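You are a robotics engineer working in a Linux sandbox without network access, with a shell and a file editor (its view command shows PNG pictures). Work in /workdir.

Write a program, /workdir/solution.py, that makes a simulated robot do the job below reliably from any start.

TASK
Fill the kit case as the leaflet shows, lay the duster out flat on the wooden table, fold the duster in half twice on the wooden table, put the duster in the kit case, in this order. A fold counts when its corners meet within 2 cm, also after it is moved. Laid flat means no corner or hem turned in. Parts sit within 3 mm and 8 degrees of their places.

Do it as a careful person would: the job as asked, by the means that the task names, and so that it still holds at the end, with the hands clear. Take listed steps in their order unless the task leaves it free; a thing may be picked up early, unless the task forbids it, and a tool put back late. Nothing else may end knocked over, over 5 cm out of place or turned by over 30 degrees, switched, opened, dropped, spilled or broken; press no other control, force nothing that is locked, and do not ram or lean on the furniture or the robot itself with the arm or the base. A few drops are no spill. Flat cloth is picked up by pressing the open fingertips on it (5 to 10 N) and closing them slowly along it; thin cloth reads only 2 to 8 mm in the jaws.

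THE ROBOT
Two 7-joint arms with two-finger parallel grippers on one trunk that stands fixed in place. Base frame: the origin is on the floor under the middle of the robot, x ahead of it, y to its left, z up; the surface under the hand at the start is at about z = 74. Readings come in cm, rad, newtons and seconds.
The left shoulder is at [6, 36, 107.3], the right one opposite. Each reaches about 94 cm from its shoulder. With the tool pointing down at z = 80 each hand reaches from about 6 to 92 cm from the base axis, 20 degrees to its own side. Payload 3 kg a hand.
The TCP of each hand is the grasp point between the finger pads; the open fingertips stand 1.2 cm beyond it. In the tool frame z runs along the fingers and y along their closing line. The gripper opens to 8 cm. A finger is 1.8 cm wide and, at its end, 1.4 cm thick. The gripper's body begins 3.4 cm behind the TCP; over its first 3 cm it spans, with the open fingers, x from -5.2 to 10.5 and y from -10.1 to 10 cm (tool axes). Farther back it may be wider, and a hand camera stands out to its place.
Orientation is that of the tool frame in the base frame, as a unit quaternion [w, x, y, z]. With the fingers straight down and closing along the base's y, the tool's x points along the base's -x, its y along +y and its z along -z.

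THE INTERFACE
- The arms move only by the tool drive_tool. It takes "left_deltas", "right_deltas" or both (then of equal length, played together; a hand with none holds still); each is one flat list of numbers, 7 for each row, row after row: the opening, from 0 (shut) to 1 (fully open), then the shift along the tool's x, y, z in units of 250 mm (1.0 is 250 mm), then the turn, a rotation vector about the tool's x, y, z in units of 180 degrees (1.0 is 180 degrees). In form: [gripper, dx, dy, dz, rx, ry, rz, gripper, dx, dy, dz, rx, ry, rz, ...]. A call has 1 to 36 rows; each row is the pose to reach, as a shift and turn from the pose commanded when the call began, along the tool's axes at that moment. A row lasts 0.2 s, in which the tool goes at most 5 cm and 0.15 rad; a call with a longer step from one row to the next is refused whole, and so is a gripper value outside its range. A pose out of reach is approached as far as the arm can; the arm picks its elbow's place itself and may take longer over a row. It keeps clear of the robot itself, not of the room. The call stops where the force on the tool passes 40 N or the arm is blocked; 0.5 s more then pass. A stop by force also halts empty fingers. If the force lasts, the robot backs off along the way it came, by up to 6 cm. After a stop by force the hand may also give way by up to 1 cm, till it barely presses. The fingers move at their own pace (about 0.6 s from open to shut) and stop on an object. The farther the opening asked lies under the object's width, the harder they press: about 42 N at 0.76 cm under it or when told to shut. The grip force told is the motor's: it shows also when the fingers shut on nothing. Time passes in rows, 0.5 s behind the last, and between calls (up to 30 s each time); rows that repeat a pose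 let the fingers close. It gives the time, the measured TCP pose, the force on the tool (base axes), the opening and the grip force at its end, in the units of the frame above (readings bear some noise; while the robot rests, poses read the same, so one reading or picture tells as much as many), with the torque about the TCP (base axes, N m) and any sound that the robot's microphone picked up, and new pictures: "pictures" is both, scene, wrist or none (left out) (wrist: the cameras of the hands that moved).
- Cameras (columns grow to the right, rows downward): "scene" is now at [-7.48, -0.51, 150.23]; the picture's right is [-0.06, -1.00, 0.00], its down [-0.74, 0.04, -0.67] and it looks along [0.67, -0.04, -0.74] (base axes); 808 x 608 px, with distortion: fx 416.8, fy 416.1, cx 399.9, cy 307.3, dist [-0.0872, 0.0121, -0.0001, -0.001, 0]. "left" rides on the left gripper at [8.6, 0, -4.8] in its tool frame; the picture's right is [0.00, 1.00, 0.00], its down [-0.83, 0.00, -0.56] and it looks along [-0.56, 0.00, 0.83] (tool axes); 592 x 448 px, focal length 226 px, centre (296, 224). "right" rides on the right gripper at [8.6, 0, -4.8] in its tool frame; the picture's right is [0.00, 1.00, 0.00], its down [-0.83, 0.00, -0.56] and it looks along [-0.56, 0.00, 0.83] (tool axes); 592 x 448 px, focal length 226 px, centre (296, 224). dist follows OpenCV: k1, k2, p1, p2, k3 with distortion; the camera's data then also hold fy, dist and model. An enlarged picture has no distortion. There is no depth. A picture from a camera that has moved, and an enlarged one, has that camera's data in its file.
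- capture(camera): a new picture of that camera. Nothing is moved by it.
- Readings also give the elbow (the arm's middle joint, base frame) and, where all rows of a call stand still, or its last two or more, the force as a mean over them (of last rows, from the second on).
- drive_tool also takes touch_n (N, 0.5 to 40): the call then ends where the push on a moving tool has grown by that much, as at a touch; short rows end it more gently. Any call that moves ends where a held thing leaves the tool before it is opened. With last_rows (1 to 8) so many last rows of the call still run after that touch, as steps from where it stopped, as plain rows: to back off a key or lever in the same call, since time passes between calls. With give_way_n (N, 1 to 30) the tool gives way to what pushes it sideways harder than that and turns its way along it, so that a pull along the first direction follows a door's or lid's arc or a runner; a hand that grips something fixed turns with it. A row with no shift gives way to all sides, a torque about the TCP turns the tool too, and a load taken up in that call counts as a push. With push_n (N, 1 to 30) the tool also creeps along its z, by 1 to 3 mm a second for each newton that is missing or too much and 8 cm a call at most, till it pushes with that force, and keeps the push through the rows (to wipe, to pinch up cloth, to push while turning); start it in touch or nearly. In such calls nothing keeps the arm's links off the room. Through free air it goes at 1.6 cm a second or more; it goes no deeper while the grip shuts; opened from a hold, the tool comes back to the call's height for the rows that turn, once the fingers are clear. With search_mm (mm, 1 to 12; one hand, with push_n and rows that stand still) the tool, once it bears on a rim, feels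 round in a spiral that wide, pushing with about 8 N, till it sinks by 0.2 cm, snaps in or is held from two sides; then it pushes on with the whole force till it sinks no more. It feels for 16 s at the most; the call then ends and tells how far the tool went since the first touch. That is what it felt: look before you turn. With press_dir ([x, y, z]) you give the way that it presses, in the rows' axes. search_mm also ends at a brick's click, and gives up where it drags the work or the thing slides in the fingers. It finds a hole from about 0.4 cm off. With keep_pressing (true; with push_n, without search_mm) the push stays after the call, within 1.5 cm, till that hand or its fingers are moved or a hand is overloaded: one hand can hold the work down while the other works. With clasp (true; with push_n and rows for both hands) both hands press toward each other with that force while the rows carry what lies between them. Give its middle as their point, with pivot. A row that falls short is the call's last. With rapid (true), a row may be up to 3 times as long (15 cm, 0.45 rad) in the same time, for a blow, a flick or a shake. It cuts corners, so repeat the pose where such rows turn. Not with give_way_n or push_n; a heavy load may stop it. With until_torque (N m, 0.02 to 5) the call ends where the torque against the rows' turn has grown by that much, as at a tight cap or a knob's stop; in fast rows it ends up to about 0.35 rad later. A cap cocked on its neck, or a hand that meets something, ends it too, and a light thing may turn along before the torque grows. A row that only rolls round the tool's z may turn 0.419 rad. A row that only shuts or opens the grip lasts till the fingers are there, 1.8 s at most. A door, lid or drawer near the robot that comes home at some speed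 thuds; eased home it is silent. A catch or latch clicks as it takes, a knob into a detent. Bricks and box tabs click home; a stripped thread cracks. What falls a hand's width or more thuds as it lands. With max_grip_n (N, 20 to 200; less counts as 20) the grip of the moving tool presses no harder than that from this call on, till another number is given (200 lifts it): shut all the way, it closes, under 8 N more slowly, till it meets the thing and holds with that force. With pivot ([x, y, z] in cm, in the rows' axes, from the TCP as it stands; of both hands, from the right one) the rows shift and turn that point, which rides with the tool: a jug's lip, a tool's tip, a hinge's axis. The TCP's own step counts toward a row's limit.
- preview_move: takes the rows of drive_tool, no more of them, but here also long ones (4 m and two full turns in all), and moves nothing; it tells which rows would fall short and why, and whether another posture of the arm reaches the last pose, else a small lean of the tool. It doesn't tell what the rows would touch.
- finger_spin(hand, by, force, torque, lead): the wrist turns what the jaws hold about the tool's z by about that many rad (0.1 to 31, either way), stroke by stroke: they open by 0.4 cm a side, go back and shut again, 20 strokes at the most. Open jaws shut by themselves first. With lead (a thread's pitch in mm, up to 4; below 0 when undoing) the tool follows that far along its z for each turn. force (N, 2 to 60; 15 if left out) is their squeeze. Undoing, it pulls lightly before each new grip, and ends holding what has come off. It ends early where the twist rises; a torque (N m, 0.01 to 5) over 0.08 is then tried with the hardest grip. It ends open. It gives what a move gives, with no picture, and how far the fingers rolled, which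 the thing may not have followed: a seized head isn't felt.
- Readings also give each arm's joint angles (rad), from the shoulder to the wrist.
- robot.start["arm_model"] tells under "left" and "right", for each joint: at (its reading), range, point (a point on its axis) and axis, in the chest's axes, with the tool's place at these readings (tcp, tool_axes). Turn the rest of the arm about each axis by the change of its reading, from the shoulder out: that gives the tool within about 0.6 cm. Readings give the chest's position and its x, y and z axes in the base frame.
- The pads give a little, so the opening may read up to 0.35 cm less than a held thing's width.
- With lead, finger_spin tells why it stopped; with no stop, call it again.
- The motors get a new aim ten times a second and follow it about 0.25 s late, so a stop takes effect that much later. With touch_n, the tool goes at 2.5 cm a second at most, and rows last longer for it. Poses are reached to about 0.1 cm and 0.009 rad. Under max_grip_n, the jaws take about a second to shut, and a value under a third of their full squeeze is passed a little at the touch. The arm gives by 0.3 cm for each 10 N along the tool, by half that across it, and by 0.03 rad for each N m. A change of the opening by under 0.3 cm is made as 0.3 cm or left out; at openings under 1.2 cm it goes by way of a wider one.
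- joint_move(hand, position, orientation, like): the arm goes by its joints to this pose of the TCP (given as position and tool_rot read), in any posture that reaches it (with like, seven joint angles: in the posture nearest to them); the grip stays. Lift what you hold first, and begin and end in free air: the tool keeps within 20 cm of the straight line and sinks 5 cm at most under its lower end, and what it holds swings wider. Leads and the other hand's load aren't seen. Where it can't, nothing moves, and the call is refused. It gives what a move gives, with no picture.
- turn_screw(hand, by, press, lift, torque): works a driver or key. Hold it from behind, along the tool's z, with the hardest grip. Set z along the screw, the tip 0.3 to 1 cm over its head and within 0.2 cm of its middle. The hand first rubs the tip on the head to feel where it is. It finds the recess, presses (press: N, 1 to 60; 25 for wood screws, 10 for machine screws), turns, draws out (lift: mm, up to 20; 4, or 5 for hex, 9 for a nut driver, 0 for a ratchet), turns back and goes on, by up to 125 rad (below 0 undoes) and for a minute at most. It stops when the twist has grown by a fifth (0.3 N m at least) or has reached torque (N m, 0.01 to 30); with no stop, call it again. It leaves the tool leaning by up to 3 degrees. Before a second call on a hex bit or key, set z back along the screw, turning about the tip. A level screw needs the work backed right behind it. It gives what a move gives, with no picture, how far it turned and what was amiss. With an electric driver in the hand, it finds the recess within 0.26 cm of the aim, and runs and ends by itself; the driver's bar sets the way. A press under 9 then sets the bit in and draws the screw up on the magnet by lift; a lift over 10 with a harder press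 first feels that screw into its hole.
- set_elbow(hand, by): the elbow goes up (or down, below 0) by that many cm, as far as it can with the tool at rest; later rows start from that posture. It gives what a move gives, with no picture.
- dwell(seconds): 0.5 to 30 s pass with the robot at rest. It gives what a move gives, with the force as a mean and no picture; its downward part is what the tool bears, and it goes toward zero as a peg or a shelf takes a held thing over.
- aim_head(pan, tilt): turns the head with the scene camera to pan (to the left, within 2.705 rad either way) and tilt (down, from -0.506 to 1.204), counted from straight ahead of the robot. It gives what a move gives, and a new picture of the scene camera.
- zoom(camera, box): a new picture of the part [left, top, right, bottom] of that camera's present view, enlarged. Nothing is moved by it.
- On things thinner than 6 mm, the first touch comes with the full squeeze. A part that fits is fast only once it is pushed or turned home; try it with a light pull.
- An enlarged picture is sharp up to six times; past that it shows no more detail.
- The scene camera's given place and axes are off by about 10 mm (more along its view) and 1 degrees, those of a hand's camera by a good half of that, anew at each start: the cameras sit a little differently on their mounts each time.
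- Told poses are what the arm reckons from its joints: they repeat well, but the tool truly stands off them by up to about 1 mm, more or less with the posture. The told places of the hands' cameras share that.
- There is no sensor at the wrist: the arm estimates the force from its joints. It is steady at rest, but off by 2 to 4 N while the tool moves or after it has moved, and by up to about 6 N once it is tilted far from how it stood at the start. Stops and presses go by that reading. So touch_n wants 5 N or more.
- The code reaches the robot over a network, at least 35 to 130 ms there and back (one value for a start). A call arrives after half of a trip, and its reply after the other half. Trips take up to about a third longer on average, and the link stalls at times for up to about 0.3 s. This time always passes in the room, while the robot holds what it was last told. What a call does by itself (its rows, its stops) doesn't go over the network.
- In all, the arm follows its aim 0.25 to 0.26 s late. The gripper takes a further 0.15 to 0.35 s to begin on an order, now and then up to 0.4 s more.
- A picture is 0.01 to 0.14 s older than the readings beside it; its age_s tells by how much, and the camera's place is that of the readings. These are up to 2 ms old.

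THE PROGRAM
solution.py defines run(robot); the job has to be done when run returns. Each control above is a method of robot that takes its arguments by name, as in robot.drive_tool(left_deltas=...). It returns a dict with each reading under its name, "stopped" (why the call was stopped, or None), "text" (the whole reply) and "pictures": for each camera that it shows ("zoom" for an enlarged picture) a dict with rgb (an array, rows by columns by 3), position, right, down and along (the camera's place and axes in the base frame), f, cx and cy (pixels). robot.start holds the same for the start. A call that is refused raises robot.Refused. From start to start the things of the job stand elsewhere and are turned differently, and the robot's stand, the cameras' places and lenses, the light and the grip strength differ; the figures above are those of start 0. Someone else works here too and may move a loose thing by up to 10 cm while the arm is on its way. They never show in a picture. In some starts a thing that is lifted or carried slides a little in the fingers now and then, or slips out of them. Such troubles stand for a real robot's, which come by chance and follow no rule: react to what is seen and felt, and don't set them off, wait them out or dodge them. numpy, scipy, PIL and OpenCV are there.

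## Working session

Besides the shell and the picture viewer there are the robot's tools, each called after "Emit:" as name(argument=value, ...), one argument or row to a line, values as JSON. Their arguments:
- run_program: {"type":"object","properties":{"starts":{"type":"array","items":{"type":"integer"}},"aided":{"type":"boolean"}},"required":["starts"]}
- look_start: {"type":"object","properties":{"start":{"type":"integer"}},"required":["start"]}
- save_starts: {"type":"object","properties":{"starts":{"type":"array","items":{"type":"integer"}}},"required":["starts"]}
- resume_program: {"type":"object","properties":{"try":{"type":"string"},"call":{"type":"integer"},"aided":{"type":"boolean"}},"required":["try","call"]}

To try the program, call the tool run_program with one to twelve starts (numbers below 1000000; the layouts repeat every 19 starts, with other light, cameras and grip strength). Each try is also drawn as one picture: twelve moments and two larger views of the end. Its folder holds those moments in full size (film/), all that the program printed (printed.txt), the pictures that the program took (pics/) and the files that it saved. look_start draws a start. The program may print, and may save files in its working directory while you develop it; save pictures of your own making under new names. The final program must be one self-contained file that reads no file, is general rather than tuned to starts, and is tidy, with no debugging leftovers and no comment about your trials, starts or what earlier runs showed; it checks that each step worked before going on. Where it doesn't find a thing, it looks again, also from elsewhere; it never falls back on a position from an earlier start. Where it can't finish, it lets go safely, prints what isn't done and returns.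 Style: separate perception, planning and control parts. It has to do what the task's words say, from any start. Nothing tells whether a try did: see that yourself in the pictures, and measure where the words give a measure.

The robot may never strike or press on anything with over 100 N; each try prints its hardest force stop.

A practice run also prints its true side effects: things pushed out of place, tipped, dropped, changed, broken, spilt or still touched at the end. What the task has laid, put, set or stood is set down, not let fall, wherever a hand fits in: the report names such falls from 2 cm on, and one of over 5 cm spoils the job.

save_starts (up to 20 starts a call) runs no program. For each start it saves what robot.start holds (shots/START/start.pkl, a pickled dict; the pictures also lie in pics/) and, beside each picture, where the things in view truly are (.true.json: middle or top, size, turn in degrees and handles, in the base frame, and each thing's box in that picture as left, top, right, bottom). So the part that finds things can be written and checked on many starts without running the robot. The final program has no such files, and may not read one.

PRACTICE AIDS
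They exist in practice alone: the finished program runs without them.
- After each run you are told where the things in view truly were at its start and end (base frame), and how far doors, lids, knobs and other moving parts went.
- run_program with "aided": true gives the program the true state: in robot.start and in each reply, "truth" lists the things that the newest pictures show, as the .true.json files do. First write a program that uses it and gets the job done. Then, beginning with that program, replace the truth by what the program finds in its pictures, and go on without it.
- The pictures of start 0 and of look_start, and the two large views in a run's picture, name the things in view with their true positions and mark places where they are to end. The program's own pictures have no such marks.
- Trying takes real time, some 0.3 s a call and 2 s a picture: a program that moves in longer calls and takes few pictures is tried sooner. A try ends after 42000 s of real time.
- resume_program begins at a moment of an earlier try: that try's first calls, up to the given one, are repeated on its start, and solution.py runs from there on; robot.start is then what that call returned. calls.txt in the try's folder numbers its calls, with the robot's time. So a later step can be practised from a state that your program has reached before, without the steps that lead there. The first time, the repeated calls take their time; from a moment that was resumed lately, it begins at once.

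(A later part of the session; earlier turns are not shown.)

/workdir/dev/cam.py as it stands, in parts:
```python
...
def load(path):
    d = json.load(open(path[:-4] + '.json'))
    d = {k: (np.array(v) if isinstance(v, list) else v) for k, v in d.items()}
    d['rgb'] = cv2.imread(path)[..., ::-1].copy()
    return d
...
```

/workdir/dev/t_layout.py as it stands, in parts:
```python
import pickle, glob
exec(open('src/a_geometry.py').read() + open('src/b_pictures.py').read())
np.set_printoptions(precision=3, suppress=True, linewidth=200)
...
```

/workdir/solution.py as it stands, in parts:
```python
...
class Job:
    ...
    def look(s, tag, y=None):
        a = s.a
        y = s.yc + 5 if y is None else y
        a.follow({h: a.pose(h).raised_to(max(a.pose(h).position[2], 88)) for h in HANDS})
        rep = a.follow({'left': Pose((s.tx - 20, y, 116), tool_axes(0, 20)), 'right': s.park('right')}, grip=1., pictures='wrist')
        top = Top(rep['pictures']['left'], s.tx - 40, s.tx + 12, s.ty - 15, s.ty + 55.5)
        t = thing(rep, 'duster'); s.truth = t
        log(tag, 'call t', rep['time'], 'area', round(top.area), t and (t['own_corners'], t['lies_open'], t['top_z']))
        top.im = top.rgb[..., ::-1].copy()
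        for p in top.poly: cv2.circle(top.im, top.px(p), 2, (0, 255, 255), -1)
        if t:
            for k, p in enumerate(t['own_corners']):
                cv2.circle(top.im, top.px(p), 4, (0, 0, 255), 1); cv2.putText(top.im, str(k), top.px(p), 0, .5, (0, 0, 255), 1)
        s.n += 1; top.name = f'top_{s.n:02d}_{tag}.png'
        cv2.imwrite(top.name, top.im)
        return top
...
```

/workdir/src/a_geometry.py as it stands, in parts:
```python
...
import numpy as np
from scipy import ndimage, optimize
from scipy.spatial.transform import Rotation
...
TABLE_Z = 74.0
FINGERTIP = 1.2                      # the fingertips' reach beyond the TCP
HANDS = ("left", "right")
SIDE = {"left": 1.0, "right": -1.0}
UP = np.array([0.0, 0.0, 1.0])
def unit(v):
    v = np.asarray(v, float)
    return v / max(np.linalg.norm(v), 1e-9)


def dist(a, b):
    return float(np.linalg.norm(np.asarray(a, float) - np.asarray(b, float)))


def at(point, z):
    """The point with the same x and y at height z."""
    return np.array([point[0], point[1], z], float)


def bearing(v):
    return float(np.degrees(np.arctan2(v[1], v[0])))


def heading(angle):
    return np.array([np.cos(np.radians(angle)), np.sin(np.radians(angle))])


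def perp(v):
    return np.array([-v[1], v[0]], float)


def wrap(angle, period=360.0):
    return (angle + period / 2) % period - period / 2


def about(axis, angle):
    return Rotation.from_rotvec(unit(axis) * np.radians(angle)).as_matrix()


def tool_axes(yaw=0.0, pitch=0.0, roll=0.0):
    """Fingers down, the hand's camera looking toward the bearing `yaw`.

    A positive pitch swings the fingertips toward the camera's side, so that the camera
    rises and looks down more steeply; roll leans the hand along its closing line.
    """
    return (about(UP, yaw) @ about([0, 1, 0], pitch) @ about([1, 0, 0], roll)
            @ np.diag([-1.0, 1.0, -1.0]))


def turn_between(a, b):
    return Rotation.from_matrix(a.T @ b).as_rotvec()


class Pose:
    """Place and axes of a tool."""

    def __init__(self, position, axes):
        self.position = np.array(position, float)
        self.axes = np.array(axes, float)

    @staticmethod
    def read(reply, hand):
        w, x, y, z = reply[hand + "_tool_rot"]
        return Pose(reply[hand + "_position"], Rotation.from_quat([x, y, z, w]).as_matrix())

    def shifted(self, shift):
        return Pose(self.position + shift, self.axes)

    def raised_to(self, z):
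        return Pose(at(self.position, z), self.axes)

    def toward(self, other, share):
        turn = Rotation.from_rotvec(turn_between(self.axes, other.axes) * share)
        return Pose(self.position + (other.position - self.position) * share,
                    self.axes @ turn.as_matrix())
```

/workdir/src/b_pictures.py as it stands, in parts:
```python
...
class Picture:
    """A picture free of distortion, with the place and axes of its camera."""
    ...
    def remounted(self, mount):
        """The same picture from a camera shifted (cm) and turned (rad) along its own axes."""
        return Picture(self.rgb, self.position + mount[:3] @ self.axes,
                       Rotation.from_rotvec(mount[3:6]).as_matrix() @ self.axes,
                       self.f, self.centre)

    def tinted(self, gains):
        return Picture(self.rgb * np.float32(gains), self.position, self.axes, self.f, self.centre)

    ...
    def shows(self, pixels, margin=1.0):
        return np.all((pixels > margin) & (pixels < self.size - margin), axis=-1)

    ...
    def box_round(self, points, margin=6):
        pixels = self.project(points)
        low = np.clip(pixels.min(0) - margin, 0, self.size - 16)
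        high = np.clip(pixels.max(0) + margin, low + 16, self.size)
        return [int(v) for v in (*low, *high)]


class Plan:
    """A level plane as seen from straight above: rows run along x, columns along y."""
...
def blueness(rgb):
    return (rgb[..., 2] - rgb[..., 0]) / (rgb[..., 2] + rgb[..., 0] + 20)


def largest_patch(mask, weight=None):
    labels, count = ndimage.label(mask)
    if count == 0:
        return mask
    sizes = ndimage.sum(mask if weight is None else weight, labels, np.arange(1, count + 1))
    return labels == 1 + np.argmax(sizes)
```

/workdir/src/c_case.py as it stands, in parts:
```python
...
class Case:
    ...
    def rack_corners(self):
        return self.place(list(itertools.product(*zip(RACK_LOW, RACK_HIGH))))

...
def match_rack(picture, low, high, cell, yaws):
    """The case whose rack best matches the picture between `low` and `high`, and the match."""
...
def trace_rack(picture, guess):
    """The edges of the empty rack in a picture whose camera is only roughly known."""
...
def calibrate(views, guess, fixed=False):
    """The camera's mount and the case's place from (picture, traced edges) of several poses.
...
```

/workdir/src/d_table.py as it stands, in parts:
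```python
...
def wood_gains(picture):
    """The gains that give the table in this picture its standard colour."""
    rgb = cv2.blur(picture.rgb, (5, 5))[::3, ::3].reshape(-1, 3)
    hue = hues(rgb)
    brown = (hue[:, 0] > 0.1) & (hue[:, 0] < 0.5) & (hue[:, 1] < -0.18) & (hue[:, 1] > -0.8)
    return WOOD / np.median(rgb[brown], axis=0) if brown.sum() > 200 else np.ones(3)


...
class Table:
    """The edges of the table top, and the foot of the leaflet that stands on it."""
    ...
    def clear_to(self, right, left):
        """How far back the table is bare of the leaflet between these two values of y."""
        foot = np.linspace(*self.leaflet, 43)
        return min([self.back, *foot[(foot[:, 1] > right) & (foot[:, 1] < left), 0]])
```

```bash
cd /workdir && python3 - <<'E'
s=open('src/a_geometry.py').read()
a=s.index("def tool_axes")
s=s[:a]+'''def turn_between(a, b):
    return Rotation.from_matrix(a.T @ b).as_rotvec()


class Pose:
    """The place and attitude of a tool.

    With no pitch and roll the fingers point down and the hand's camera looks toward the
    bearing `yaw`; the fingers close across that bearing. A positive pitch leans the hand
    away from its camera's side, and roll leans it along its closing line.
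    """
    DOWN = np.diag([-1.0, 1.0, -1.0])

    def __init__(self, position, yaw=0.0, pitch=0.0, roll=0.0):
        self.position = np.array(position, float)
        self.angles = np.array([yaw, pitch, roll], float)
        self.yaw = float(yaw)
        self.axes = Rotation.from_euler("ZYX", self.angles, degrees=True).as_matrix() @ self.DOWN

    @staticmethod
    def from_axes(position, axes):
        return Pose(position, *Rotation.from_matrix(axes @ Pose.DOWN).as_euler("ZYX", degrees=True))

    @staticmethod
    def read(reply, hand):
        w, x, y, z = reply[hand + "_tool_rot"]
        return Pose.from_axes(reply[hand + "_position"], Rotation.from_quat([x, y, z, w]).as_matrix())

    def moved_to(self, position):
        return Pose(position, *self.angles)

    def shifted(self, shift):
        return self.moved_to(self.position + shift)

    def raised_to(self, z):
        return self.moved_to(at(self.position, z))

    def turned(self, axis, angle):
        return Pose.from_axes(self.position, about(axis, angle) @ self.axes)

    def toward(self, other, share):
        return Pose(self.position + (other.position - self.position) * share,
                    *(self.angles + (other.angles - self.angles) * share))

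    def place(self, local):
        return self.position + np.asarray(local, float) @ self.axes.T
'''
open('src/a_geometry.py','w').write(s)
E
cat > src/e_sheet.py <<'E'


DUSTER_SIDE = 33.3
OUTLINE_STEP = 0.25


class Tip:
    """A convex corner of the duster's outline."""

    def __init__(self, index, place, angle, inward, runs):
        self.index, self.place, self.angle, self.inward, self.runs = index, place, angle, inward, runs


class Sheet:
    """The duster's outline as it is seen from above."""

    def __init__(self, plan, threshold=0.2):
        self.low, self.cell = plan.low, plan.cell
        blue = cv2.GaussianBlur(blueness(plan.rgb), (0, 0), 1) * plan.seen
        mask = ndimage.binary_opening(blue > threshold, iterations=2)
        mask = ndimage.binary_fill_holes(largest_patch(mask, blue > 0.33))
        self.area = mask.sum() * self.cell ** 2
        self.found = self.area > 60
        if not self.found:
            return
        self.cut = not ndimage.binary_erosion(plan.seen, iterations=3)[mask].all()
        self.middle = plan.places[mask].mean(0)
        self.inside = self.cell * np.where(mask, ndimage.distance_transform_edt(mask) - 0.5,
                                           0.5 - ndimage.distance_transform_edt(~mask))
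        self.outline = self.trace(mask)
        self.tips = self.find_tips()

    def trace(self, mask):
        """Evenly spaced points round the mask, counter-clockwise."""
        contours = cv2.findContours(np.uint8(mask), cv2.RETR_EXTERNAL, cv2.CHAIN_APPROX_NONE)[0]
        ring = self.low + self.cell * max(contours, key=len)[:, 0, ::-1]
        if cv2.contourArea(np.float32(ring), True) < 0:
            ring = ring[::-1]
        ring = ndimage.uniform_filter1d(ring, 3, axis=0, mode="wrap")
        way = np.r_[0, np.cumsum(np.linalg.norm(np.diff(ring, axis=0), axis=1))]
        steps = np.arange(0, way[-1], OUTLINE_STEP)
        return np.stack([np.interp(steps, way, ring[:, k]) for k in (0, 1)], 1)

    def depth(self, points):
        """How far points lie inside the outline."""
        cells = (np.asarray(points, float)[..., :2] - self.low) / self.cell
        return ndimage.map_coordinates(self.inside, np.moveaxis(np.atleast_2d(cells), -1, 0),
                                       order=1, cval=-9.0)

    def stretch(self, first, count):
        return self.outline[(first + np.sign(count) * np.arange(abs(count) + 1)) % len(self.outline)]

    @staticmethod
    def bulge(line):
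        """How far a stretch of the outline strays from its chord."""
        return float(np.abs((line - line[0]) @ perp(unit(line[-1] - line[0]))).max())

    def straight_run(self, index, way):
        count = 8
        while count < 150 and self.bulge(self.stretch(index, way * (count + 4))) < 0.8:
            count += 4
        return count * OUTLINE_STEP

    def find_tips(self, span=12):
        ahead, behind = (np.roll(self.outline, k, 0) - self.outline for k in (-span, span))
        angles = np.degrees(np.arctan2(behind[:, 1], behind[:, 0])
                            - np.arctan2(ahead[:, 1], ahead[:, 0])) % 360
        sharpest = ndimage.minimum_filter1d(angles, 2 * span + 1, mode="wrap")
        return [Tip(i, self.outline[i], angles[i], heading(bearing(ahead[i]) + angles[i] / 2),
                    (self.straight_run(i, -1), self.straight_run(i, 1)))
                for i in np.flatnonzero((angles == sharpest) & (angles < 140))]

    def tip_near(self, point):
        return min(self.tips, key=lambda tip: dist(tip.place, point[:2]))

    def tip_at(self, index):
        """Any point of the outline, treated as a tip."""
        along = unit(self.stretch(index, 8)[-1] - self.stretch(index, -8)[-1])
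        return Tip(index, self.outline[index], 180.0, perp(along), (0.0, 0.0))

    def rectangle(self):
        """The corners, counter-clockwise, of the rectangle that most of the outline follows."""
        box = cv2.boxPoints(cv2.minAreaRect(np.float32(self.outline)))
        start = bearing(box[1] - box[0])
        normals = np.array([heading(start + 90 * k) for k in range(4)])
        offsets = (self.outline @ normals.T).max(0)
        for _ in range(2):
            side = (self.outline @ normals.T - offsets).argmax(1)
            fit = optimize.least_squares(
                lambda q: (self.outline * heading(q[4] + 90 * side).T).sum(1) - q[side],
                [*offsets, start], loss="cauchy", f_scale=0.3).x
            offsets, start = fit[:4], fit[4]
            normals = np.array([heading(start + 90 * k) for k in range(4)])
        return np.array([normals[k] * offsets[k] + normals[(k + 1) % 4] * offsets[(k + 1) % 4]
                         for k in range(4)])
E
cat > src/g_room.py <<'E'


# =====================================================================================
# Planning
# =====================================================================================

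SHOULDER = {hand: np.array([6.0, 36.0 * SIDE[hand], 107.3]) for hand in HANDS}
WRIST_MIDDLE = {"left": -50.0, "right": 45.0}    # the middle of each wrist's range of yaw


def box_points(low, high, spacing=1.2):
    """Points all over the faces of a box."""
    ticks = [np.linspace(a, b, int(np.ceil((b - a) / spacing)) + 1) for a, b in zip(low, high)]
    points = np.stack(np.meshgrid(*ticks), -1).reshape(-1, 3)
    return points[np.any((points == low) | (points == high), axis=1)]


HAND_BODY = np.vstack([
    box_points((-2.3, -10.2, -5.0), (2.3, 10.2, -3.4)),
    box_points((-3.2, -10.2, -10.2), (3.2, 10.2, -5.0)),
    box_points((-5.2, -2.0, -8.6), (-2.0, 2.0, -4.4)),
    box_points((3.0, -1.7, -7.6), (11.0, 1.7, -3.4)),
    [[5 * np.cos(a), 5 * np.sin(a), z] for a in np.arange(0, 6.2, 0.4) for z in range(-26, -10, 3)]])


def finger_points(opening):
    finger = np.vstack([box_points((-0.95, 0.0, -1.0), (0.95, 1.4, FINGERTIP), 0.5),
                        box_points((-1.05, 0.6, -3.4), (1.05, 2.5, -1.0), 0.6)]) + [0, opening / 2, 0]
    return np.vstack([finger, finger * [1, -1, 1]])


def wrist_turn(hand, pose):
    """The pose's yaw, counted from the middle of the wrist's range."""
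    return wrap(pose.yaw - bearing(pose.position - SHOULDER[hand]) - WRIST_MIDDLE[hand])


def unwound(hand, pose):
    """The same pose, its yaw told as the wrist reaches it."""
    middle = bearing(pose.position - SHOULDER[hand]) + WRIST_MIDDLE[hand]
    return Pose(pose.position, middle + wrist_turn(hand, pose), *pose.angles[1:])


def arm_stretch(hand, pose):
    """The distance from the shoulder to the wrist; the arm is straight at 72."""
    x, y, z = (pose.place([0, 0, -20.7]) - SHOULDER[hand]) @ pose.axes
    return float(np.hypot(np.hypot(x, y) - 8.8, z))


def reaches(hand, pose):
    return 22 < arm_stretch(hand, pose) < 70.5 and abs(wrist_turn(hand, pose)) < 152


class Solid:
    """A convex obstacle, given by points on its faces and their outward normals."""

    def __init__(self, faces):
        self.normals = np.array([unit(normal) for _, normal in faces])
        self.offsets = np.array([point @ unit(normal) for point, normal in faces])

    @staticmethod
    def box(middle, half, yaw=0.0):
        axes = about(UP, yaw).T
        return Solid([(middle + sign * axes[k] * half[k], sign * axes[k])
                      for k in range(3) for sign in (-1, 1)])

    def distance(self, points):
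        return float((points @ self.normals.T - self.offsets).max(1).min())


class Post:
    """An upright cylinder as an obstacle."""

    def __init__(self, place, radius, top):
        self.place, self.radius, self.top = np.array(place[:2], float), radius, top

    def distance(self, points):
        out = np.linalg.norm(points[:, :2] - self.place, axis=1) - self.radius
        return float(np.maximum(out, points[:, 2] - self.top).min())


def fixtures(table):
    """The leaflet, and the wall that runs along the table's right edge."""
    right, left = (at(end, TABLE_Z) for end in table.leaflet)
    along = unit(left - right)
    back = np.cross(along, UP)
    face = -back * np.cos(np.radians(LEAFLET_LEAN)) + UP * np.sin(np.radians(LEAFLET_LEAN))
    leaflet = Solid([(right, face), (right, -along), (left, along),
                     (right + back * LEAFLET_DEPTH, back), (right + UP * LEAFLET_HEIGHT, UP)])
    return [leaflet, Solid([(np.array([0, table.right, 0]), [0, 1, 0])])]


def case_solids(case):
    rack = case.place((RACK_LOW + RACK_HIGH) / 2, TABLE_Z)
    return [Solid.box(case.place([0, 0], TABLE_Z), [*CASE_HALF, RIM_Z - TABLE_Z], case.yaw),
            Solid.box(rack, [*(RACK_HIGH - RACK_LOW) / 2 + 0.4, RACK_Z - TABLE_Z], case.yaw)]


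def clearance(obstacles, pose, opening):
    points = pose.place(np.vstack([HAND_BODY, finger_points(opening)]))
    return min(obstacle.distance(points) for obstacle in obstacles)


def gap_between(a, b):
    """The distance between the bodies of two hands."""
    return float(spatial.cKDTree(a.place(HAND_BODY)).query(b.place(HAND_BODY[::3]))[0].min())
E
sed -i 's/from scipy import ndimage, optimize$/from scipy import ndimage, optimize, spatial/' src/a_geometry.py
cat > src/k_arms.py <<'E'


# =====================================================================================
# Control
# =====================================================================================

class Unfinished(Exception):
    """A step of the job can't be done."""


class Arms:
    """Moves the hands through poses in the base frame and keeps the latest readings."""
    ROWS, ROW_TURN, FULL_OPENING = 36, 7.2, 8.0

    def __init__(self, robot):
        self.robot = robot
        self.readings = dict(robot.start)
        self.opening = {hand: self.width(hand) for hand in HANDS}
        self.stopped = None

    def pose(self, hand):
        return unwound(hand, Pose.read(self.readings, hand))

    def width(self, hand):
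        return self.readings[hand + "_gripper_width"]

    def force(self, hand):
        return np.array(self.readings[hand + "_ft_force"])

    def send(self, rows, **options):
        """Drives through rows of (pose, opening) for each hand; True unless it is stopped."""
        for hand, steps in rows.items():
            now = self.pose(hand)
            options[hand + "_deltas"] = [
                float(value) for pose, opening in steps
                for value in (np.clip(opening / self.FULL_OPENING, 0, 1),
                              *(pose.position - now.position) @ now.axes / 25,
                              *turn_between(now.axes, pose.axes) / np.pi)]
            self.opening[hand] = steps[-1][1]
        self.readings.update(self.robot.drive_tool(pictures="none", **options))
        self.stopped = self.readings["stopped"]
        return not self.stopped

    def move(self, paths, step=4.5, opening=None, **options):
        """Takes hands through equally many waypoints, `step` cm a row; True if they arrive."""
        paths = {hand: [self.pose(hand)] + [unwound(hand, pose) for pose in np.atleast_1d(path)]
                 for hand, path in paths.items()}
        rows = {hand: [] for hand in paths}
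        for legs in zip(*(zip(path, path[1:]) for path in paths.values())):
            count = int(max(max(dist(a.position, b.position) / step,
                                np.abs(a.angles - b.angles).sum() / self.ROW_TURN * 0.3
                                + dist(a.angles, b.angles) / self.ROW_TURN * 0.7)
                            for a, b in legs)) + 1
            for hand, (a, b) in zip(paths, legs):
                grip = self.opening[hand] if opening is None else opening
                rows[hand] += [(a.toward(b, (k + 1) / count), grip) for k in range(count)]
        for first in range(0, max(map(len, rows.values())), self.ROWS):
            batch = {hand: steps[first:first + self.ROWS] for hand, steps in rows.items()}
            if not (self.send(batch, **options)
                    and all(self.is_at(hand, steps[-1][0]) for hand, steps in batch.items())):
                return False
        return True

    def is_at(self, hand, pose):
        now = self.pose(hand)
        return (dist(now.position, pose.position) < 1.2
                and np.linalg.norm(turn_between(now.axes, pose.axes)) < 0.06)

    def hold_still(self, hands, rows, **options):
        return self.send({hand: [(self.pose(hand), self.opening[hand])] * rows for hand in hands},
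                         **options)

    def jaws(self, hands, opening, rows=1, **options):
        """Opens or shuts the fingers, evenly over so many rows."""
        return self.send({hand: [(self.pose(hand), value) for value in
                                 np.linspace(self.opening[hand], opening, rows + 1)[1:]]
                          for hand in hands}, **options)

    def rise(self, hands, z, **options):
        """Lifts those hands straight up that are lower than z."""
        low = {hand: self.pose(hand).raised_to(z) for hand in hands
               if self.pose(hand).position[2] < z - 0.5}
        return self.move(low, **options) if low else True


class Eyes:
    """Takes pictures with the hands' cameras, corrected for their mounts and colour casts."""

    def __init__(self, robot):
        self.robot = robot
        self.mount = {hand: np.zeros(6) for hand in HANDS}
        self.gains = {}

    def corrected(self, hand, data):
        picture = Picture.read(data).remounted(self.mount[hand])
        return picture.tinted(self.gains.setdefault(hand, wood_gains(picture)))

    def look(self, hand):
        return self.corrected(hand, self.robot.capture(camera=hand)["pictures"][hand])

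    def enlarge(self, hand, picture, points):
        """An enlarged picture of the points, which the hand's present `picture` shows."""
        box = picture.box_round(points)
        return self.corrected(hand, self.robot.zoom(camera=hand, box=box)["pictures"]["zoom"])
E
python3 - <<'E'
import pickle, numpy as np
D=pickle.load(open('/workdir/runs/007_start0/data.pkl','rb'))
for n in ('r0','r0_z'):
    print({k:(v.shape if k=='rgb' else v) for k,v in D[n].items() if k!='state'})
E
```

```text
{'position': array([ 50.42, -33.99, 114.25]), 'right': array([ 6.1e-03,  1.0e+00, -1.0e-04]), 'down': array([ 0.9133, -0.0055,  0.4073]), 'along': array([ 0.4073, -0.0026, -0.9133]), 'f': 226.2, 'cx': 296.0, 'cy': 224.0, 'age_s': 0.051, 'rgb': (448, 592, 3)}
{'position': array([ 50.43, -34.  , 114.18]), 'right': array([ 5.2e-03,  1.0e+00, -5.0e-04]), 'down': array([ 0.9132, -0.0046,  0.4075]), 'along': array([ 0.4075, -0.0026, -0.9132]), 'f': 904.7, 'cx': 296.0, 'cy': 242.0, 'age_s': 0.04, 'rgb': (448, 592, 3)}
```

```bash
cd /workdir && cat > src/h_plan_duster.py <<'E'


PINCH_Z = TABLE_Z + FINGERTIP + 0.2
PINCH_OPENING = 2.6


def pulled_into_reach(hand, pose):
    """The pose, shifted toward the shoulder as far as the arm needs."""
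    back = at(unit((SHOULDER[hand] - pose.position)[:2]), 0)
    while arm_stretch(hand, pose) > 69 and dist(pose.position[:2], SHOULDER[hand][:2]) > 40:
        pose = pose.shifted(back)
    return pose


def leaned_into_reach(hand, pose, most=36):
    """The pose, leaning toward the shoulder as far as the arm needs."""
    axis = np.cross(UP, SHOULDER[hand] - pose.position)
    leans = [pose.turned(axis, lean) for lean in range(0, most + 1, 2)]
    return next((lean for lean in leans if arm_stretch(hand, lean) < 69), leans[-1])


def pinch_site(sheet, table, near, closing, opening):
    """The place closest to `near` at which both open fingertips rest on the cloth."""
    ticks = np.arange(-7, 7.1, 0.25)
    sites = near + np.stack(np.meshgrid(ticks, ticks), -1).reshape(-1, 2)
    for side in (-1, 1):
        offset = side * heading(closing) * (opening / 2 + 0.7)
        sites = sites[(sheet.depth(sites + offset) > 0.6) & table.holds(sites + offset, 0.8)]
    return sites[np.linalg.norm(sites - near, axis=1).argmin()] if len(sites) else None


def pinch_choices(hand, sheet, table, obstacles, tip, wanted, opening=PINCH_OPENING):
    """(cost, pose) of the ways to pinch up a tip, closing near the bearing `wanted` if possible."""
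    choices = []
    for change in range(-75, 91, 15):
        site = pinch_site(sheet, table, tip.place, wanted + change, opening)
        if site is None:
            continue
        for yaw in (wanted + change - 90, wanted + change + 90):
            for pitch in (0, -10, 12):
                pose = Pose(at(site, PINCH_Z), yaw, pitch)
                if reaches(hand, pose) and clearance(obstacles, pose, opening) > 0.6:
                    choices.append((dist(site, tip.place) + abs(change) / 30 + abs(pitch) / 12
                                    + (wrist_turn(hand, pose) / 120) ** 2, pose))
                    break
    return sorted(choices, key=lambda choice: choice[0])


class Pair:
    """Two hands that hold the duster between them, and move as one."""

    def __init__(self, poses):
        across = (poses["left"].position - poses["right"].position)[:2]
        self.middle = (poses["left"].position + poses["right"].position)[:2] / 2
        self.span = float(np.linalg.norm(across))
        self.turn = wrap(bearing(across) - 90)
        self.angles = {hand: poses[hand].angles - [self.turn, 0, 0] for hand in HANDS}

    def poses(self, middle, z, span=None, turn=0.0):
        half = heading(90 + turn) * (self.span if span is None else span) / 2
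        return {hand: leaned_into_reach(hand, Pose(at(middle + SIDE[hand] * half, z),
                                                   *self.angles[hand] + [turn, 0, 0]))
                for hand in HANDS}

    def swing(self, middle, z, span):
        """Steps that lift the duster and turn it square to the robot."""
        return [self.poses(self.middle + (middle - self.middle) * share, 90 + (z - 90) * share ** 0.7,
                           span, self.turn * (1 - share)) for share in np.linspace(0, 1, 6)]


def as_paths(steps):
    return {hand: [step[hand] for step in steps] for hand in steps[0]}


def pair_pinches(choices, lane):
    """The cheapest two pinches, one for each hand, with which the duster can be spread."""
    best = (np.inf, None)
    for first, second in ((0, 1), (1, 0)):
        for (a, left), (b, right) in itertools.product(choices["left"][first][:6],
                                                       choices["right"][second][:6]):
            poses = {"left": left, "right": right}
            pair = Pair(poses)
            cost = a + b + (pair.turn / 70) ** 2
            if cost >= best[0] or abs(pair.turn) > 115 or gap_between(left, right) < 6:
                continue
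            end = pair.poses(lane, 100)
            wound = max(abs(wrist_turn(hand, poses[hand]) - pair.turn
                            + bearing(poses[hand].position - SHOULDER[hand])
                            - bearing(end[hand].position - SHOULDER[hand])) for hand in HANDS)
            if wound < 150:
                best = min(best, (cost + (wound / 120) ** 2, poses), key=lambda item: item[0])
    return best[1]


def hems(sheet):
    """(cost, tip, tip) of the pairs of tips that may be the two ends of a hem, likeliest first."""
    found = []
    for a, b in itertools.permutations(sheet.tips, 2):
        length, count = dist(a.place, b.place), (b.index - a.index) % len(sheet.outline)
        if DUSTER_SIDE - 7 < length < DUSTER_SIDE + 2.5 and count * OUTLINE_STEP < 1.4 * DUSTER_SIDE:
            blunt = sum(max(tip.angle - 95, 0) + max(75 - tip.angle, 0) / 2 for tip in (a, b))
            found.append((abs(length - DUSTER_SIDE) + sheet.bulge(sheet.stretch(a.index, count))
                          + blunt / 12, a, b))
    return sorted(found, key=lambda item: item[0])


def likely_corners(sheet):
    """The tips, those first that look most like one of the duster's own corners."""
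    return sorted(sheet.tips, key=lambda tip: max(tip.angle, 85) - 2 * min(*tip.runs, 15)
                  - 2 * dist(tip.place, sheet.middle))


def kite_flank(sheet, head):
    """The point on the side of the trailing end, after the duster was dragged by `head`."""
    spokes = sheet.outline - head.place
    reach = np.linalg.norm(spokes, axis=1)
    aside = np.abs(spokes @ perp(unit(spokes[reach.argmax()])))
    return sheet.tip_at(int(np.where(reach > min(DUSTER_SIDE, reach.max() - 3), aside, -1).argmax()))


def shortfall(sheet):
    """How far the outline falls short of the duster's full square, at its worst."""
    corners = sheet.rectangle()
    middle = corners.mean(0)
    first = bearing(corners[1] - corners[0])
    square = np.array([middle + heading(first + 45 + 90 * k) * DUSTER_SIDE / np.sqrt(2)
                       for k in range(5)])
    rim = np.linspace(square[:4], square[1:], 20).reshape(-1, 2)
    return float(-sheet.depth(rim).min())
E
cat > src/m_place.py <<'E'


class Workplace:
    """The robot at its table: surveys it, and knows where the hands may go."""
    LOOKOUTS = ((40, -34), (52, -18), (50, -48))
    RACK_VIEWS = {"right": ((-4, 2, 94, 0, 10), (-6, -2, 100, 70, 10), (-6, 3, 100, -80, 10)),
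                  "left": ((-12, 20, 104, -30, 0), (-8, 24, 108, -90, 0), (-6, 24, 104, -140, 0))}

    def __init__(self, robot):
        self.arms, self.eyes = Arms(robot), Eyes(robot)
        self.case = self.table = None

    def park(self, hand):
        """A pose in which a hand is out of the other's way and view."""
        return Pose((34, SIDE[hand] * (40 if hand == "left" else 36), 112))

    def find_case(self):
        for x, y in self.LOOKOUTS:
            self.arms.move({"left": self.park("left"), "right": Pose((x, y, 114))})
            case, match = match_rack(self.eyes.look("right"), (x - 5, y - 41), (x + 60, y + 34),
                                     0.25, range(-30, 31, 5))
            if match > 0.7:
                return case
        raise Unfinished("the kit case can't be found")

    def overview(self):
        """Pictures of the whole table from both hands."""
        x, y = self.case.middle
        self.arms.move({"left": Pose((x - 3, y + 45, 116), 0, 5),
                        "right": pulled_into_reach("right", Pose((x, y + 3, 112), 0, 10))})
        return {hand: self.eyes.look(hand) for hand in HANDS}

    def rack_views(self, hand):
        """Traced pictures of the empty rack from several sides."""
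        views, other = [], HANDS[1 - HANDS.index(hand)]
        for x, y, z, yaw, pitch in self.RACK_VIEWS[hand]:
            pose = Pose(self.case.place([ROW_X + x, y], z), yaw, pitch)
            self.arms.move({hand: pulled_into_reach(hand, pose), other: self.park(other)})
            views.append(self.rack_view(hand, self.eyes.look(hand)))
        return views

    def rack_view(self, hand, picture):
        corners = self.case.rack_corners()
        picture = self.eyes.enlarge(hand, picture, np.vstack([corners + [2, 2, 0], corners - [2, 2, 0]]))
        return picture, trace_rack(picture, self.case)

    def survey(self):
        """Finds the case and the table, and how the cameras sit on the hands."""
        for _ in range(3):
            self.eyes.mount = {hand: np.zeros(6) for hand in HANDS}
            self.case = self.find_case()
            overview = self.overview()
            views = {"right": [self.rack_view("right", overview["right"])] + self.rack_views("right"),
                     "left": self.rack_views("left")}
            views = {hand: [view for view in views[hand] if view[1]] for hand in HANDS}
            if len(views["right"]) < 3 or len(views["left"]) < 2:
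                continue
            right, self.case, misfit = calibrate(views["right"], self.case)
            left, _, other_misfit = calibrate(views["left"], self.case, fixed=True)
            self.eyes.mount = {"left": left, "right": right}
            self.table = Table([overview[hand].remounted(self.eyes.mount[hand]) for hand in HANDS])
            if self.table.found and max(misfit, other_misfit) < 0.04:
                return
        raise Unfinished("the table and the case can't be measured")

    def obstacles(self):
        """What stands on and beside the table once the rack is filled."""
        return (fixtures(self.table) + case_solids(self.case)
                + [Solid.box(self.case.place([ROW_X, 0], TABLE_Z), [3.0, 10.0, 9.3], self.case.yaw)])
E
cat > src/p_duster.py <<'E'


class DusterWork:
    """Lays the duster flat, folds it and puts it in the case."""
    HOLDING = 0.08                   # the least opening that shows cloth between the pads
    PUSH = 6.0

    def __init__(self, place):
        self.place, self.arms, self.eyes, self.table = place, place.arms, place.eyes, place.table
        self.obstacles = place.obstacles()
        self.lane = max(place.case.middle[1] + CASE_HALF[1] + 27, 0.0)
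        self.seen_at = (place.case.middle[1] + self.table.left) / 2 + 10

    # ---- looking

    def look(self):
        """The duster's outline, seen by the left hand from right above it."""
        arms, table = self.arms, self.table
        elsewhere = [self.lane - 15, self.lane + 30]
        arms.rise(HANDS, 88)
        for _ in range(5):
            view = pulled_into_reach("left", Pose((table.front + 15, self.seen_at, 116), 0, 20))
            aside = Pose((table.front + 4, min(max(view.position[1] - 42, table.right + 20), -25), 110))
            arms.move({"left": view, "right": aside}, opening=Arms.FULL_OPENING)
            picture = self.eyes.look("left")
            sheet = Sheet(self.plan(picture))
            if not sheet.found:
                if not elsewhere:
                    break
                self.seen_at = elsewhere.pop()
            elif abs(sheet.middle[1] - self.seen_at) > 12:
                self.seen_at = sheet.middle[1]
            else:
                return sheet
        raise Unfinished("the duster can't be found")

    def plan(self, picture, z=TABLE_Z + 0.2):
        table = self.table
        return Plan(picture, (table.front - 5, table.right), (table.back, table.left), z, 0.125)

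    # ---- handling

    def holds(self, hand):
        return self.arms.width(hand) > self.HOLDING

    def pinch(self, poses, opening=PINCH_OPENING, push=PUSH):
        """Presses the open fingertips on the cloth and closes them; True if all hands hold it."""
        arms, hands = self.arms, list(poses)
        if not (arms.move({hand: [pose.raised_to(np.clip(arms.pose(hand).position[2], 80, 97)),
                                  pose.raised_to(79)] for hand, pose in poses.items()}, opening=opening)
                and arms.move({hand: pose.shifted([0, 0, 0.7]) for hand, pose in poses.items()}, step=1.5)):
            return False
        arms.hold_still(hands, 4, push_n=push)
        if not arms.jaws(hands, 0.0, 3, push_n=push):
            arms.jaws(hands, 0.0)
        arms.move({hand: arms.pose(hand).shifted([0, 0, 1.0]) for hand in hands})
        return all(self.holds(hand) for hand in hands)

    def pinch_tips(self, sheet, tips, poses):
        """Pinches each hand's tip, trying other ways for a hand that comes up empty."""
        self.pinch(poses)
        for change, opening in ((60, 4.0), (120, 5.5)):
            again = {}
            for hand, tip in tips.items():
                if not self.holds(hand) or self.arms.opening[hand] > 0:
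                    choices = pinch_choices(hand, sheet, self.table, self.obstacles, tip,
                                            poses[hand].yaw + 90 + change, opening)
                    again[hand] = min(choices, default=(0, poses[hand]), key=lambda choice: choice[0]
                                      + abs(wrap(choice[1].yaw - poses[hand].yaw)) / 40)[1]
            if not again:
                break
            self.arms.rise(again, 81, opening=opening)
            self.pinch(again, opening, 8.0)
        return all(self.holds(hand) and self.arms.opening[hand] == 0 for hand in tips)

    def release(self, hands, opening=3.5):
        self.arms.jaws(hands, opening)
        self.arms.rise(hands, 82, step=2.5)

    def wanted_closing(self, tip, other=None):
        return bearing(tip.inward)

    # ---- laying flat

    def drag_out(self, sheet):
        """Hangs the duster from one corner and draws it along the table; returns that corner."""
        arms, table = self.arms, self.table
        for hand, tip in itertools.product(HANDS, likely_corners(sheet)[:3]):
            choices = pinch_choices(hand, sheet, table, self.obstacles, tip, self.wanted_closing(tip))
            if choices:
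                break
        else:
            raise Unfinished("the duster lies out of reach")
        if hand == "right":
            arms.move({"left": self.place.park("left")})
        if not self.pinch_tips(sheet, {hand: tip}, {hand: choices[0][1]}):
            return None
        x, yaw = table.front + 16, WRIST_MIDDLE[hand]
        if hand == "right":
            steps = [Pose((x, self.lane - 5, 100), yaw), Pose((x, self.lane + 10, PINCH_Z + 2), yaw)]
        else:
            y = min(self.lane - 12, table.left - 48)
            steps = [Pose((x, y + dy, z), yaw) for dy, z in ((0, 123), (2, 117), (23, 93), (44, PINCH_Z + 1))]
        steps = [leaned_into_reach(hand, step) for step in steps]
        arms.move({hand: [arms.pose(hand).raised_to(90), steps[0]]}, step=3.5)
        arms.move({hand: steps[1:]}, step=2.5)
        head = arms.pose(hand).position[:2] if hand == "left" and self.holds(hand) else None
        self.release([hand])
        self.seen_at = steps[-1].position[1] - 18
        return head

    def spread(self, sheet, a, b):
        """Holds the duster up taut by two tips and lays it down, drawing it toward the robot."""
        arms, table, tips = self.arms, self.table, (a, b)
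        choices = {hand: [pinch_choices(hand, sheet, table, self.obstacles, tip,
                                        self.wanted_closing(tip, other))
                          for tip, other in (tips, tips[::-1])] for hand in HANDS}
        poses = pair_pinches(choices, np.array([table.front + 18, self.lane]))
        if poses is None:
            return False
        taken = {hand: min(tips, key=lambda tip: dist(tip.place, poses[hand].position[:2]))
                 for hand in HANDS}
        if not self.pinch_tips(sheet, taken, poses):
            self.release(HANDS)
            return True
        pair = Pair({hand: arms.pose(hand) for hand in HANDS})
        inset = np.clip(np.mean([abs((arms.pose(hand).position[:2] - a.place) @ perp(unit(b.place - a.place)))
                                 for hand in HANDS]), 1.0, 3.0)
        touch_z = PINCH_Z + DUSTER_SIDE - inset
        hang = np.array([table.front + 24, self.lane])
        arms.move(as_paths(pair.swing(hang, touch_z + 2, pair.span - 1)), step=3.5)
        arms.move(pair.poses(hang, touch_z + 2, min(pair.span + 12, 44)), step=0.5, touch_n=6)
        span = dist(arms.pose("left").position, arms.pose("right").position) - 0.6
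        far = min(table.clear_to(self.lane - 19, self.lane + 19) - 0.5, table.front + 41)
        near = table.front + 1.2 + inset
        arms.move(as_paths([pair.poses((x, self.lane), z, span) for x, z in (
            (far, touch_z + 2), (far, touch_z + 1.5), (far - 0.5, touch_z), (far - 3.5, touch_z - 2),
            *np.linspace((far - 3.5, touch_z - 2), (near, PINCH_Z + 0.2), 4)[1:])]), step=2.0)
        self.let_lie()
        self.seen_at = self.lane
        return True

    def let_lie(self):
        self.release(HANDS)

    def lay_flat(self):
        head = None
        for _ in range(10):
            sheet = self.look()
            if shortfall(sheet) < 2.0:
                return sheet
            pairs = [(a, b) for cost, a, b in hems(sheet) if cost < 9]
            if head is not None and sheet.tips:
                tip = sheet.tip_near(head)
                pairs = [(a, b) for cost, a, b in hems(sheet) if cost < 3] + [(tip, kite_flank(sheet, tip))]
            head = None
            if not any(self.spread(sheet, a, b) for a, b in pairs):
                head = self.drag_out(sheet)
        raise Unfinished("the duster won't lie flat")
E
cat > dev/spy.py <<'E'


# ---------------------------------------------------------------- development harness
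import pickle, os, traceback
LOG = open('log.txt', 'a')
def log(*a):
    print(*a, file=LOG); LOG.flush()
np.set_printoptions(precision=2, suppress=True, linewidth=220)
TRUTH = {}
class Spy:
    def __init__(s, robot):
        s.robot = robot; s.start = robot.start; s.Refused = robot.Refused; s.n = 0; s.time = 0; s.note(robot.start)
    def note(s, rep):
        for t in rep.get('truth') or []:
            TRUTH[t['name'] + ('_top' if 'top' in t else '')] = t
    def __getattr__(s, name):
        def call(**k):
            rep = getattr(s.robot, name)(**k); s.n += 1; s.note(rep); s.time = rep.get('time', s.time)
            if name == 'drive_tool':
                H = [h for h in HANDS if h + '_deltas' in k]
                opt = {a: b for a, b in k.items() if not a.endswith('_deltas') and a != 'pictures'}
                extra = [l for l in rep['text'].split('\n') if 'short' in l or 'heard' in l or 'sound' in l or 'search' in l or 'first touch' in l]
                log(f"   #{s.n} t={rep['time']} r{len(k[H[0] + '_deltas']) // 7}", opt or '', ' | '.join(
                    f"{h[0]} {np.array(rep[h + '_position'])} a={Pose.read(rep, h).angles.round().astype(int)} F={np.array(rep[h + '_ft_force']).round().astype(int)} w={rep[h + '_gripper_width']}" for h in H),
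                    ('STOP ' + rep['stopped'][8:100]) if rep['stopped'] else '', *[e[:200] for e in extra])
            return rep
        return call

COUNT = [0]
def show_sheet(work, sheet, plan, tag):
    t = TRUTH.get('duster'); COUNT[0] += 1
    im = np.clip(plan.rgb[..., ::-1], 0, 255).astype(np.uint8)[::-1, ::-1].copy()
    def px(p): return (int(im.shape[1] - 1 - (p[1] - plan.low[1]) / plan.cell), int(im.shape[0] - 1 - (p[0] - plan.low[0]) / plan.cell))
    if sheet.found:
        for tip in sheet.tips: cv2.circle(im, px(tip.place), 3, (0, 255, 255), -1)
    if t:
        for k, p in enumerate(t['own_corners']):
            cv2.circle(im, px(p), 4, (0, 0, 255), 1); cv2.putText(im, str(k), px(p), 0, .5, (0, 0, 255), 1)
    c = px((work.table.front + 21, sheet.middle[1] if sheet.found else work.lane)); R = int(26 / plan.cell)
    work.shown = (im, px, c, R, f'top_{COUNT[0]:02d}_{tag}.jpg'); mark(work)
    log('LOOK', COUNT[0], tag, 't', work.arms.readings['time'], 'call', work.arms.robot.n, 'area', round(sheet.area), 'short', sheet.found and round(shortfall(sheet), 1), t and (t['own_corners'], t['lies_open'], t['top_z']))
def mark(work, *poses):
    im, px, c, R, name = work.shown
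    for p in poses: cv2.line(im, px(p.place([0, -2, 0])), px(p.place([0, 2, 0])), (0, 255, 0), 2)
    cv2.imwrite(name, cv2.getRectSubPix(im, (2 * R, 2 * R), (float(c[0]), float(c[1]))))
def keep(name, thing):
    pickle.dump(thing, open(name + '.pkl', 'wb'))
def raw(p): return dict(rgb=np.clip(p.rgb, 0, 255).astype(np.uint8), position=p.position, axes=p.axes, f=p.f, centre=p.centre)
E
cat > dev/f1.py <<'E'
class Work(DusterWork):
    tag = 'x'
    def plan(s, picture, *a):
        s.last_picture = picture; s.last_plan = super().plan(picture, *a); return s.last_plan
    def look(s):
        sheet = super().look(); show_sheet(s, sheet, s.last_plan, s.tag)
        keep(f'look{COUNT[0]:02d}', dict(picture=raw(s.last_picture), truth=TRUTH.get('duster'), table=vars(s.table)))
        log('  hems', [(round(c, 1), a.place.round(1), b.place.round(1)) for c, a, b in hems(sheet)[:3]])
        return sheet
    def pinch(s, poses, *a, **k):
        mark(s, *poses.values()); ok = super().pinch(poses, *a, **k)
        log('PINCH', s.tag, a, k, {h: s.arms.width(h) for h in poses}); return ok
    def wanted_closing(s, tip, other=None):
        if other is None or V['closing'] == 'diag' or min(tip.angle, other.angle) > 170 or max(tip.angle, other.angle) > 170: return bearing(tip.inward)
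        return bearing(other.place - tip.place) + (90 if V['closing'] == 'perp' else 0)
    def let_lie(s):
        if V['release'] == 'press':
            s.arms.hold_still(HANDS, 2, push_n=4); s.arms.jaws(HANDS, 5, 3, push_n=4); s.arms.rise(HANDS, 82)
        else: s.release(HANDS)
    def fold(s, grips, goals, opening, lean):
        arms = s.arms
        if not s.pinch(grips, opening): return False
        paths = {}
        for h, g in grips.items():
            way = at(goals[h] - g.position[:2], 0); L = np.linalg.norm(way); axis = np.cross(UP, way)
            paths[h] = [leaned_into_reach(h, g.shifted(way * u + UP * (v * L + e)).turned(axis, lean * w)) for u, v, e, w in ((.08, .12, 0, 0), (.3, .33, 0, .2), (.5, .4, 0, .45), (.75, .24, 0, .8), (.97, .03, 1.2, 1), (1, 0, .6, 1))]
        arms.move(paths, step=1.6)
        for h in grips: s.eyes.look(h)
        s.release(list(grips)); return True

def mismatch():
    c = np.array(TRUTH['duster']['own_corners'])[:, :2]
    return np.array([[dist(a, b) for b in c] for a in c])[np.triu_indices(4, 1)].round(1)

def run(robot):
    robot = Spy(robot); place = Workplace(robot); place.survey()
    global V
    k = KEYS.get(tuple(TRUTH['wooden table_top']['top'][:2]) + (round(place.table.leaflet[1][0] - place.table.front),), None)
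    rng = np.random.default_rng(int(abs(robot.start['pictures']['scene']['rgb'][::37, ::41].astype(int).sum())))
    V = dict(closing=str(rng.choice(['diag', 'par', 'perp'])), release=str(rng.choice(['open', 'press'])), fold=int(rng.integers(4)))
    log('VARIANT', V, 'table', place.table.front, place.table.leaflet.ravel())
    w = Work(place)
    sheet = None
    head = None
    for k in range(6):
        sheet = w.look()
        if shortfall(sheet) < 3.0: break
        pairs = [(a, b) for cost, a, b in hems(sheet) if cost < 9]
        if head is not None and sheet.tips:
            tip = sheet.tip_near(head)
            pairs = [(a, b) for cost, a, b in hems(sheet) if cost < 3] + [(tip, kite_flank(sheet, tip))]
        w.tag = 'aq' if head is not None else 'hem'
        head = None
        if not any(w.spread(sheet, a, b) for a, b in pairs):
            w.tag = 'drag'; head = w.drag_out(sheet)
    else: return
    # fold 1: far to near
    R = sheet.rectangle(); R = np.roll(R, -np.argmax(R @ [1, -1]), 0)   # far right, far left, near left, near right
    u = unit(R[1] - R[0]); n = perp(u)
    hem_in, side_in, lean = [(.6, 2.8, 0), (.6, 2.8, 50), (.8, 1.2, 0), (.8, 1.2, 50)][V['fold']]
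    grips, goals = {}, {}
    for h, far, near in (('right', R[0], R[3]), ('left', R[1], R[2])):
        inw = -SIDE[h] * u * side_in
        grips[h] = Pose(at(far + inw + n * hem_in, PINCH_Z), bearing(-n), -8); goals[h] = near + inw - n * hem_in
    w.tag = 'fold1'; w.fold(grips, goals, 2.4, lean * .84)
    sheet = w.look(); log('FOLD1', V, mismatch())
    # fold 2: right to left, one hand
    R = sheet.rectangle(); R = np.roll(R, -np.argmax(R @ [1, -1]), 0)
    a, b = (R[0] + R[3]) / 2, (R[1] + R[2]) / 2; u = unit(b - a)
    w.arms.move({'left': place.park('left')})
    w.tag = 'fold2'; mode = int(rng.integers(2))
    if mode == 0: w.fold({'right': Pose(at(a + u * 1.0, PINCH_Z), bearing(u), -8)}, {'right': b - u * 1.0}, 3.5, 50)
    else: w.fold({'right': Pose(at(a + u * 2.5, PINCH_Z), bearing(u) - 90)}, {'right': b - u * 2.0}, 3.0, 0)
    sheet = w.look(); log('FOLD2', mode, mismatch())
KEYS = {}
E
cat > dev/build.sh <<'E'
#!/bin/bash
# build.sh tail.py... : the program's parts plus the harness and an experiment
cd /workdir; cat src/*.py dev/spy.py "$@" > solution.py; python3 -m py_compile solution.py && wc -l solution.py
E
chmod +x dev/build.sh; dev/build.sh dev/f1.py
cat > dev/t_sheet.py <<'E'
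import pickle, glob, time
exec(''.join(open(f).read() for f in sorted(glob.glob('src/*.py'))))
np.set_printoptions(precision=1, suppress=True, linewidth=200)
M = pickle.load(open('dev/mounts.pkl','rb'))
for f in list(M)[:10]:
    D = pickle.load(open(f,'rb')); mr, ml, c = M[f]; tx, ty = D['txy']
    P = [Picture.read(D[n]).remounted(m) for n, m in (('first_left', ml), ('first_right', mr))]
    P = [p.tinted(wood_gains(p)) for p in P]; T = Table(P); t0 = time.time()
    s = Sheet(Plan(P[0], (T.front - 5, T.right), (T.back, T.left), 74.2, .125))
    tip = likely_corners(s)[0]
    ch = {h: [pinch_choices(h, s, T, fixtures(T) + case_solids(Case(*c, 0)), t, bearing(t.inward)) for t in likely_corners(s)[:2]] for h in HANDS}
    pp = pair_pinches(ch, np.array([T.front + 18, 5]))
    tr = [t for t in D['truth'] if t['name'] == 'duster'][0]['own_corners']
    print(round(s.area), s.cut, [(t.place, round(t.angle), t.runs) for t in likely_corners(s)[:2]], tr[1], len(hems(s)), round(shortfall(s), 1), ch['left'][0][0][1].position, ch['left'][0][0][1].angles, pp is not None, round(time.time() - t0, 1))
E
python3 dev/t_sheet.py
```

```text
1197 solution.py
218 False [(array([67.7, 36.2]), 61, (10.0, 10.0)), (array([52.6, 28.4]), 67, (12.0, 2.0))] [51.3, 28.1, 74.8] 0 17.5 [67.4 33.4 75.4] [-5.  0.  0.] False 0.2
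217 False [(array([52.1, 16.2]), 68, (7.0, 4.0)), (array([74.7, 15.8]), 87, (4.0, 7.0))] [51.6, 16.0, 74.1] 0 15.5 [54.8 16.9 75.4] [-69.5   0.    0. ] False 0.2
232 False [(array([67.3, 21.6]), 83, (6.0, 11.0)), (array([42.9, 29.1]), 65, (5.0, 4.0))] [42.4, 29.6, 74.1] 0 15.3 [64.5 22.4 75.4] [252.2   0.    0. ] False 0.2
246 False [(array([61.4, 33.5]), 63, (10.0, 4.0)), (array([66.8, 22.3]), 98, (9.0, 9.0))] [60.6, 33.3, 74.2] 0 15.4 [63.9 32.8 75.4] [-100.2    0.     0. ] False 0.2
229 False [(array([54.6, -1.1]), 62, (5.0, 10.0)), (array([38. , 14.5]), 71, (6.0, 4.0))] [37.6, 14.9, 74.1] 0 16.8 [54.1  1.7 75.4] [188.   0.   0.] False 0.2
226 False [(array([42.8, 11.9]), 66, (5.0, 4.0)), (array([52.2, 22.9]), 88, (5.0, 8.0))] [42.3, 11.8, 74.1] 0 17.6 [45.5 12.2 75.4] [-76.1   0.    0. ] False 0.2
229 False [(array([50. , 27.1]), 66, (9.0, 4.0)), (array([59.5, 34.7]), 63, (3.0, 3.0))] [49.6, 27.2, 74.1] 0 17.3 [52.8 26.8 75.4] [-92.2   0.    0. ] False 0.2
219 False [(array([48.8, 17.8]), 65, (7.0, 4.0)), (array([62.3, 25. ]), 59, (10.0, 5.0))] [48.2, 18.0, 74.1] 0 16.1 [51.5 17.8 75.4] [-93.8   0.    0. ] False 0.2
245 False [(array([81.6, 38.8]), 80, (8.0, 12.0)), (array([65.9, 31.8]), 56, (11.0, 4.0))] [65.5, 32.1, 74.1] 0 15.8 [81.1 36.1 75.4] [-16.5   0.    0. ] False 0.2
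218 False [(array([64.9, 38. ]), 83, (8.0, 13.0)), (array([51.6, 27.4]), 60, (4.0, 4.0))] [50.9, 27.5, 74.5] 0 14.9 [64.6 35.2 75.4] [-2.2  0.   0. ] False 0.2
```

```bash
cd /workdir && python3 - <<'E'
s=open('src/h_plan_duster.py').read()
s=s.replace('''    """The tips, those first that look most like one of the duster's own corners."""
    return sorted(sheet.tips, key=lambda tip: max(tip.angle, 85) - 2 * min(*tip.runs, 15)
                  - 2 * dist(tip.place, sheet.middle))''','''    """The tips: first those that stand out like the duster's own corners and lie near the robot."""
    return sorted(sheet.tips, key=lambda tip: max(tip.angle, 90) - 4 * np.clip(min(tip.runs), 10, 20)
                  - 2 * dist(tip.place, sheet.middle) + tip.place[0])''')
open('src/h_plan_duster.py','w').write(s)
E
python3 dev/t_sheet.py | cut -c1-150; dev/build.sh dev/f1.py
```

```text
218 False [(array([52.6, 28.4]), 67, (12.0, 2.0)), (array([67.7, 36.2]), 61, (10.0, 10.0))] [51.3, 28.1, 74.8] 0 17.5 [55.1 27.7 75.4] [-99.8   0.    
217 False [(array([52.1, 16.2]), 68, (7.0, 4.0)), (array([60.9, 28.4]), 67, (5.0, 3.0))] [51.6, 16.0, 74.1] 0 15.5 [54.8 16.9 75.4] [-69.5   0.    0. 
232 False [(array([42.9, 29.1]), 65, (5.0, 4.0)), (array([54.9, 36.7]), 71, (9.0, 6.0))] [42.4, 29.6, 74.1] 0 15.3 [45.4 29.8 75.4] [-76.6   0.    0. 
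246 False [(array([61.4, 33.5]), 63, (10.0, 4.0)), (array([66.8, 22.3]), 98, (9.0, 9.0))] [60.6, 33.3, 74.2] 0 15.4 [63.9 32.8 75.4] [-100.2    0.    
229 False [(array([38. , 14.5]), 71, (6.0, 4.0)), (array([50.9, 18.9]), 73, (9.0, 4.0))] [37.6, 14.9, 74.1] 0 16.8 [40.5 13.8 75.4] [-106.5    0.     
226 False [(array([42.8, 11.9]), 66, (5.0, 4.0)), (array([52.2, 22.9]), 88, (5.0, 8.0))] [42.3, 11.8, 74.1] 0 17.6 [45.5 12.2 75.4] [-76.1   0.    0. 
229 False [(array([50. , 27.1]), 66, (9.0, 4.0)), (array([59.5, 34.7]), 63, (3.0, 3.0))] [49.6, 27.2, 74.1] 0 17.3 [52.8 26.8 75.4] [-92.2   0.    0. 
219 False [(array([48.8, 17.8]), 65, (7.0, 4.0)), (array([62.3, 25. ]), 59, (10.0, 5.0))] [48.2, 18.0, 74.1] 0 16.1 [51.5 17.8 75.4] [-93.8   0.    0.
245 False [(array([65.9, 31.8]), 56, (11.0, 4.0)), (array([81.6, 38.8]), 80, (8.0, 12.0))] [65.5, 32.1, 74.1] 0 15.8 [68.7 31.8 75.4] [-89.8   0.    0
218 False [(array([51.6, 27.4]), 60, (4.0, 4.0)), (array([64.9, 38. ]), 83, (8.0, 13.0))] [50.9, 27.5, 74.5] 0 14.9 [54.3 27.6 75.4] [-79.1   0.    0.
1197 solution.py
```

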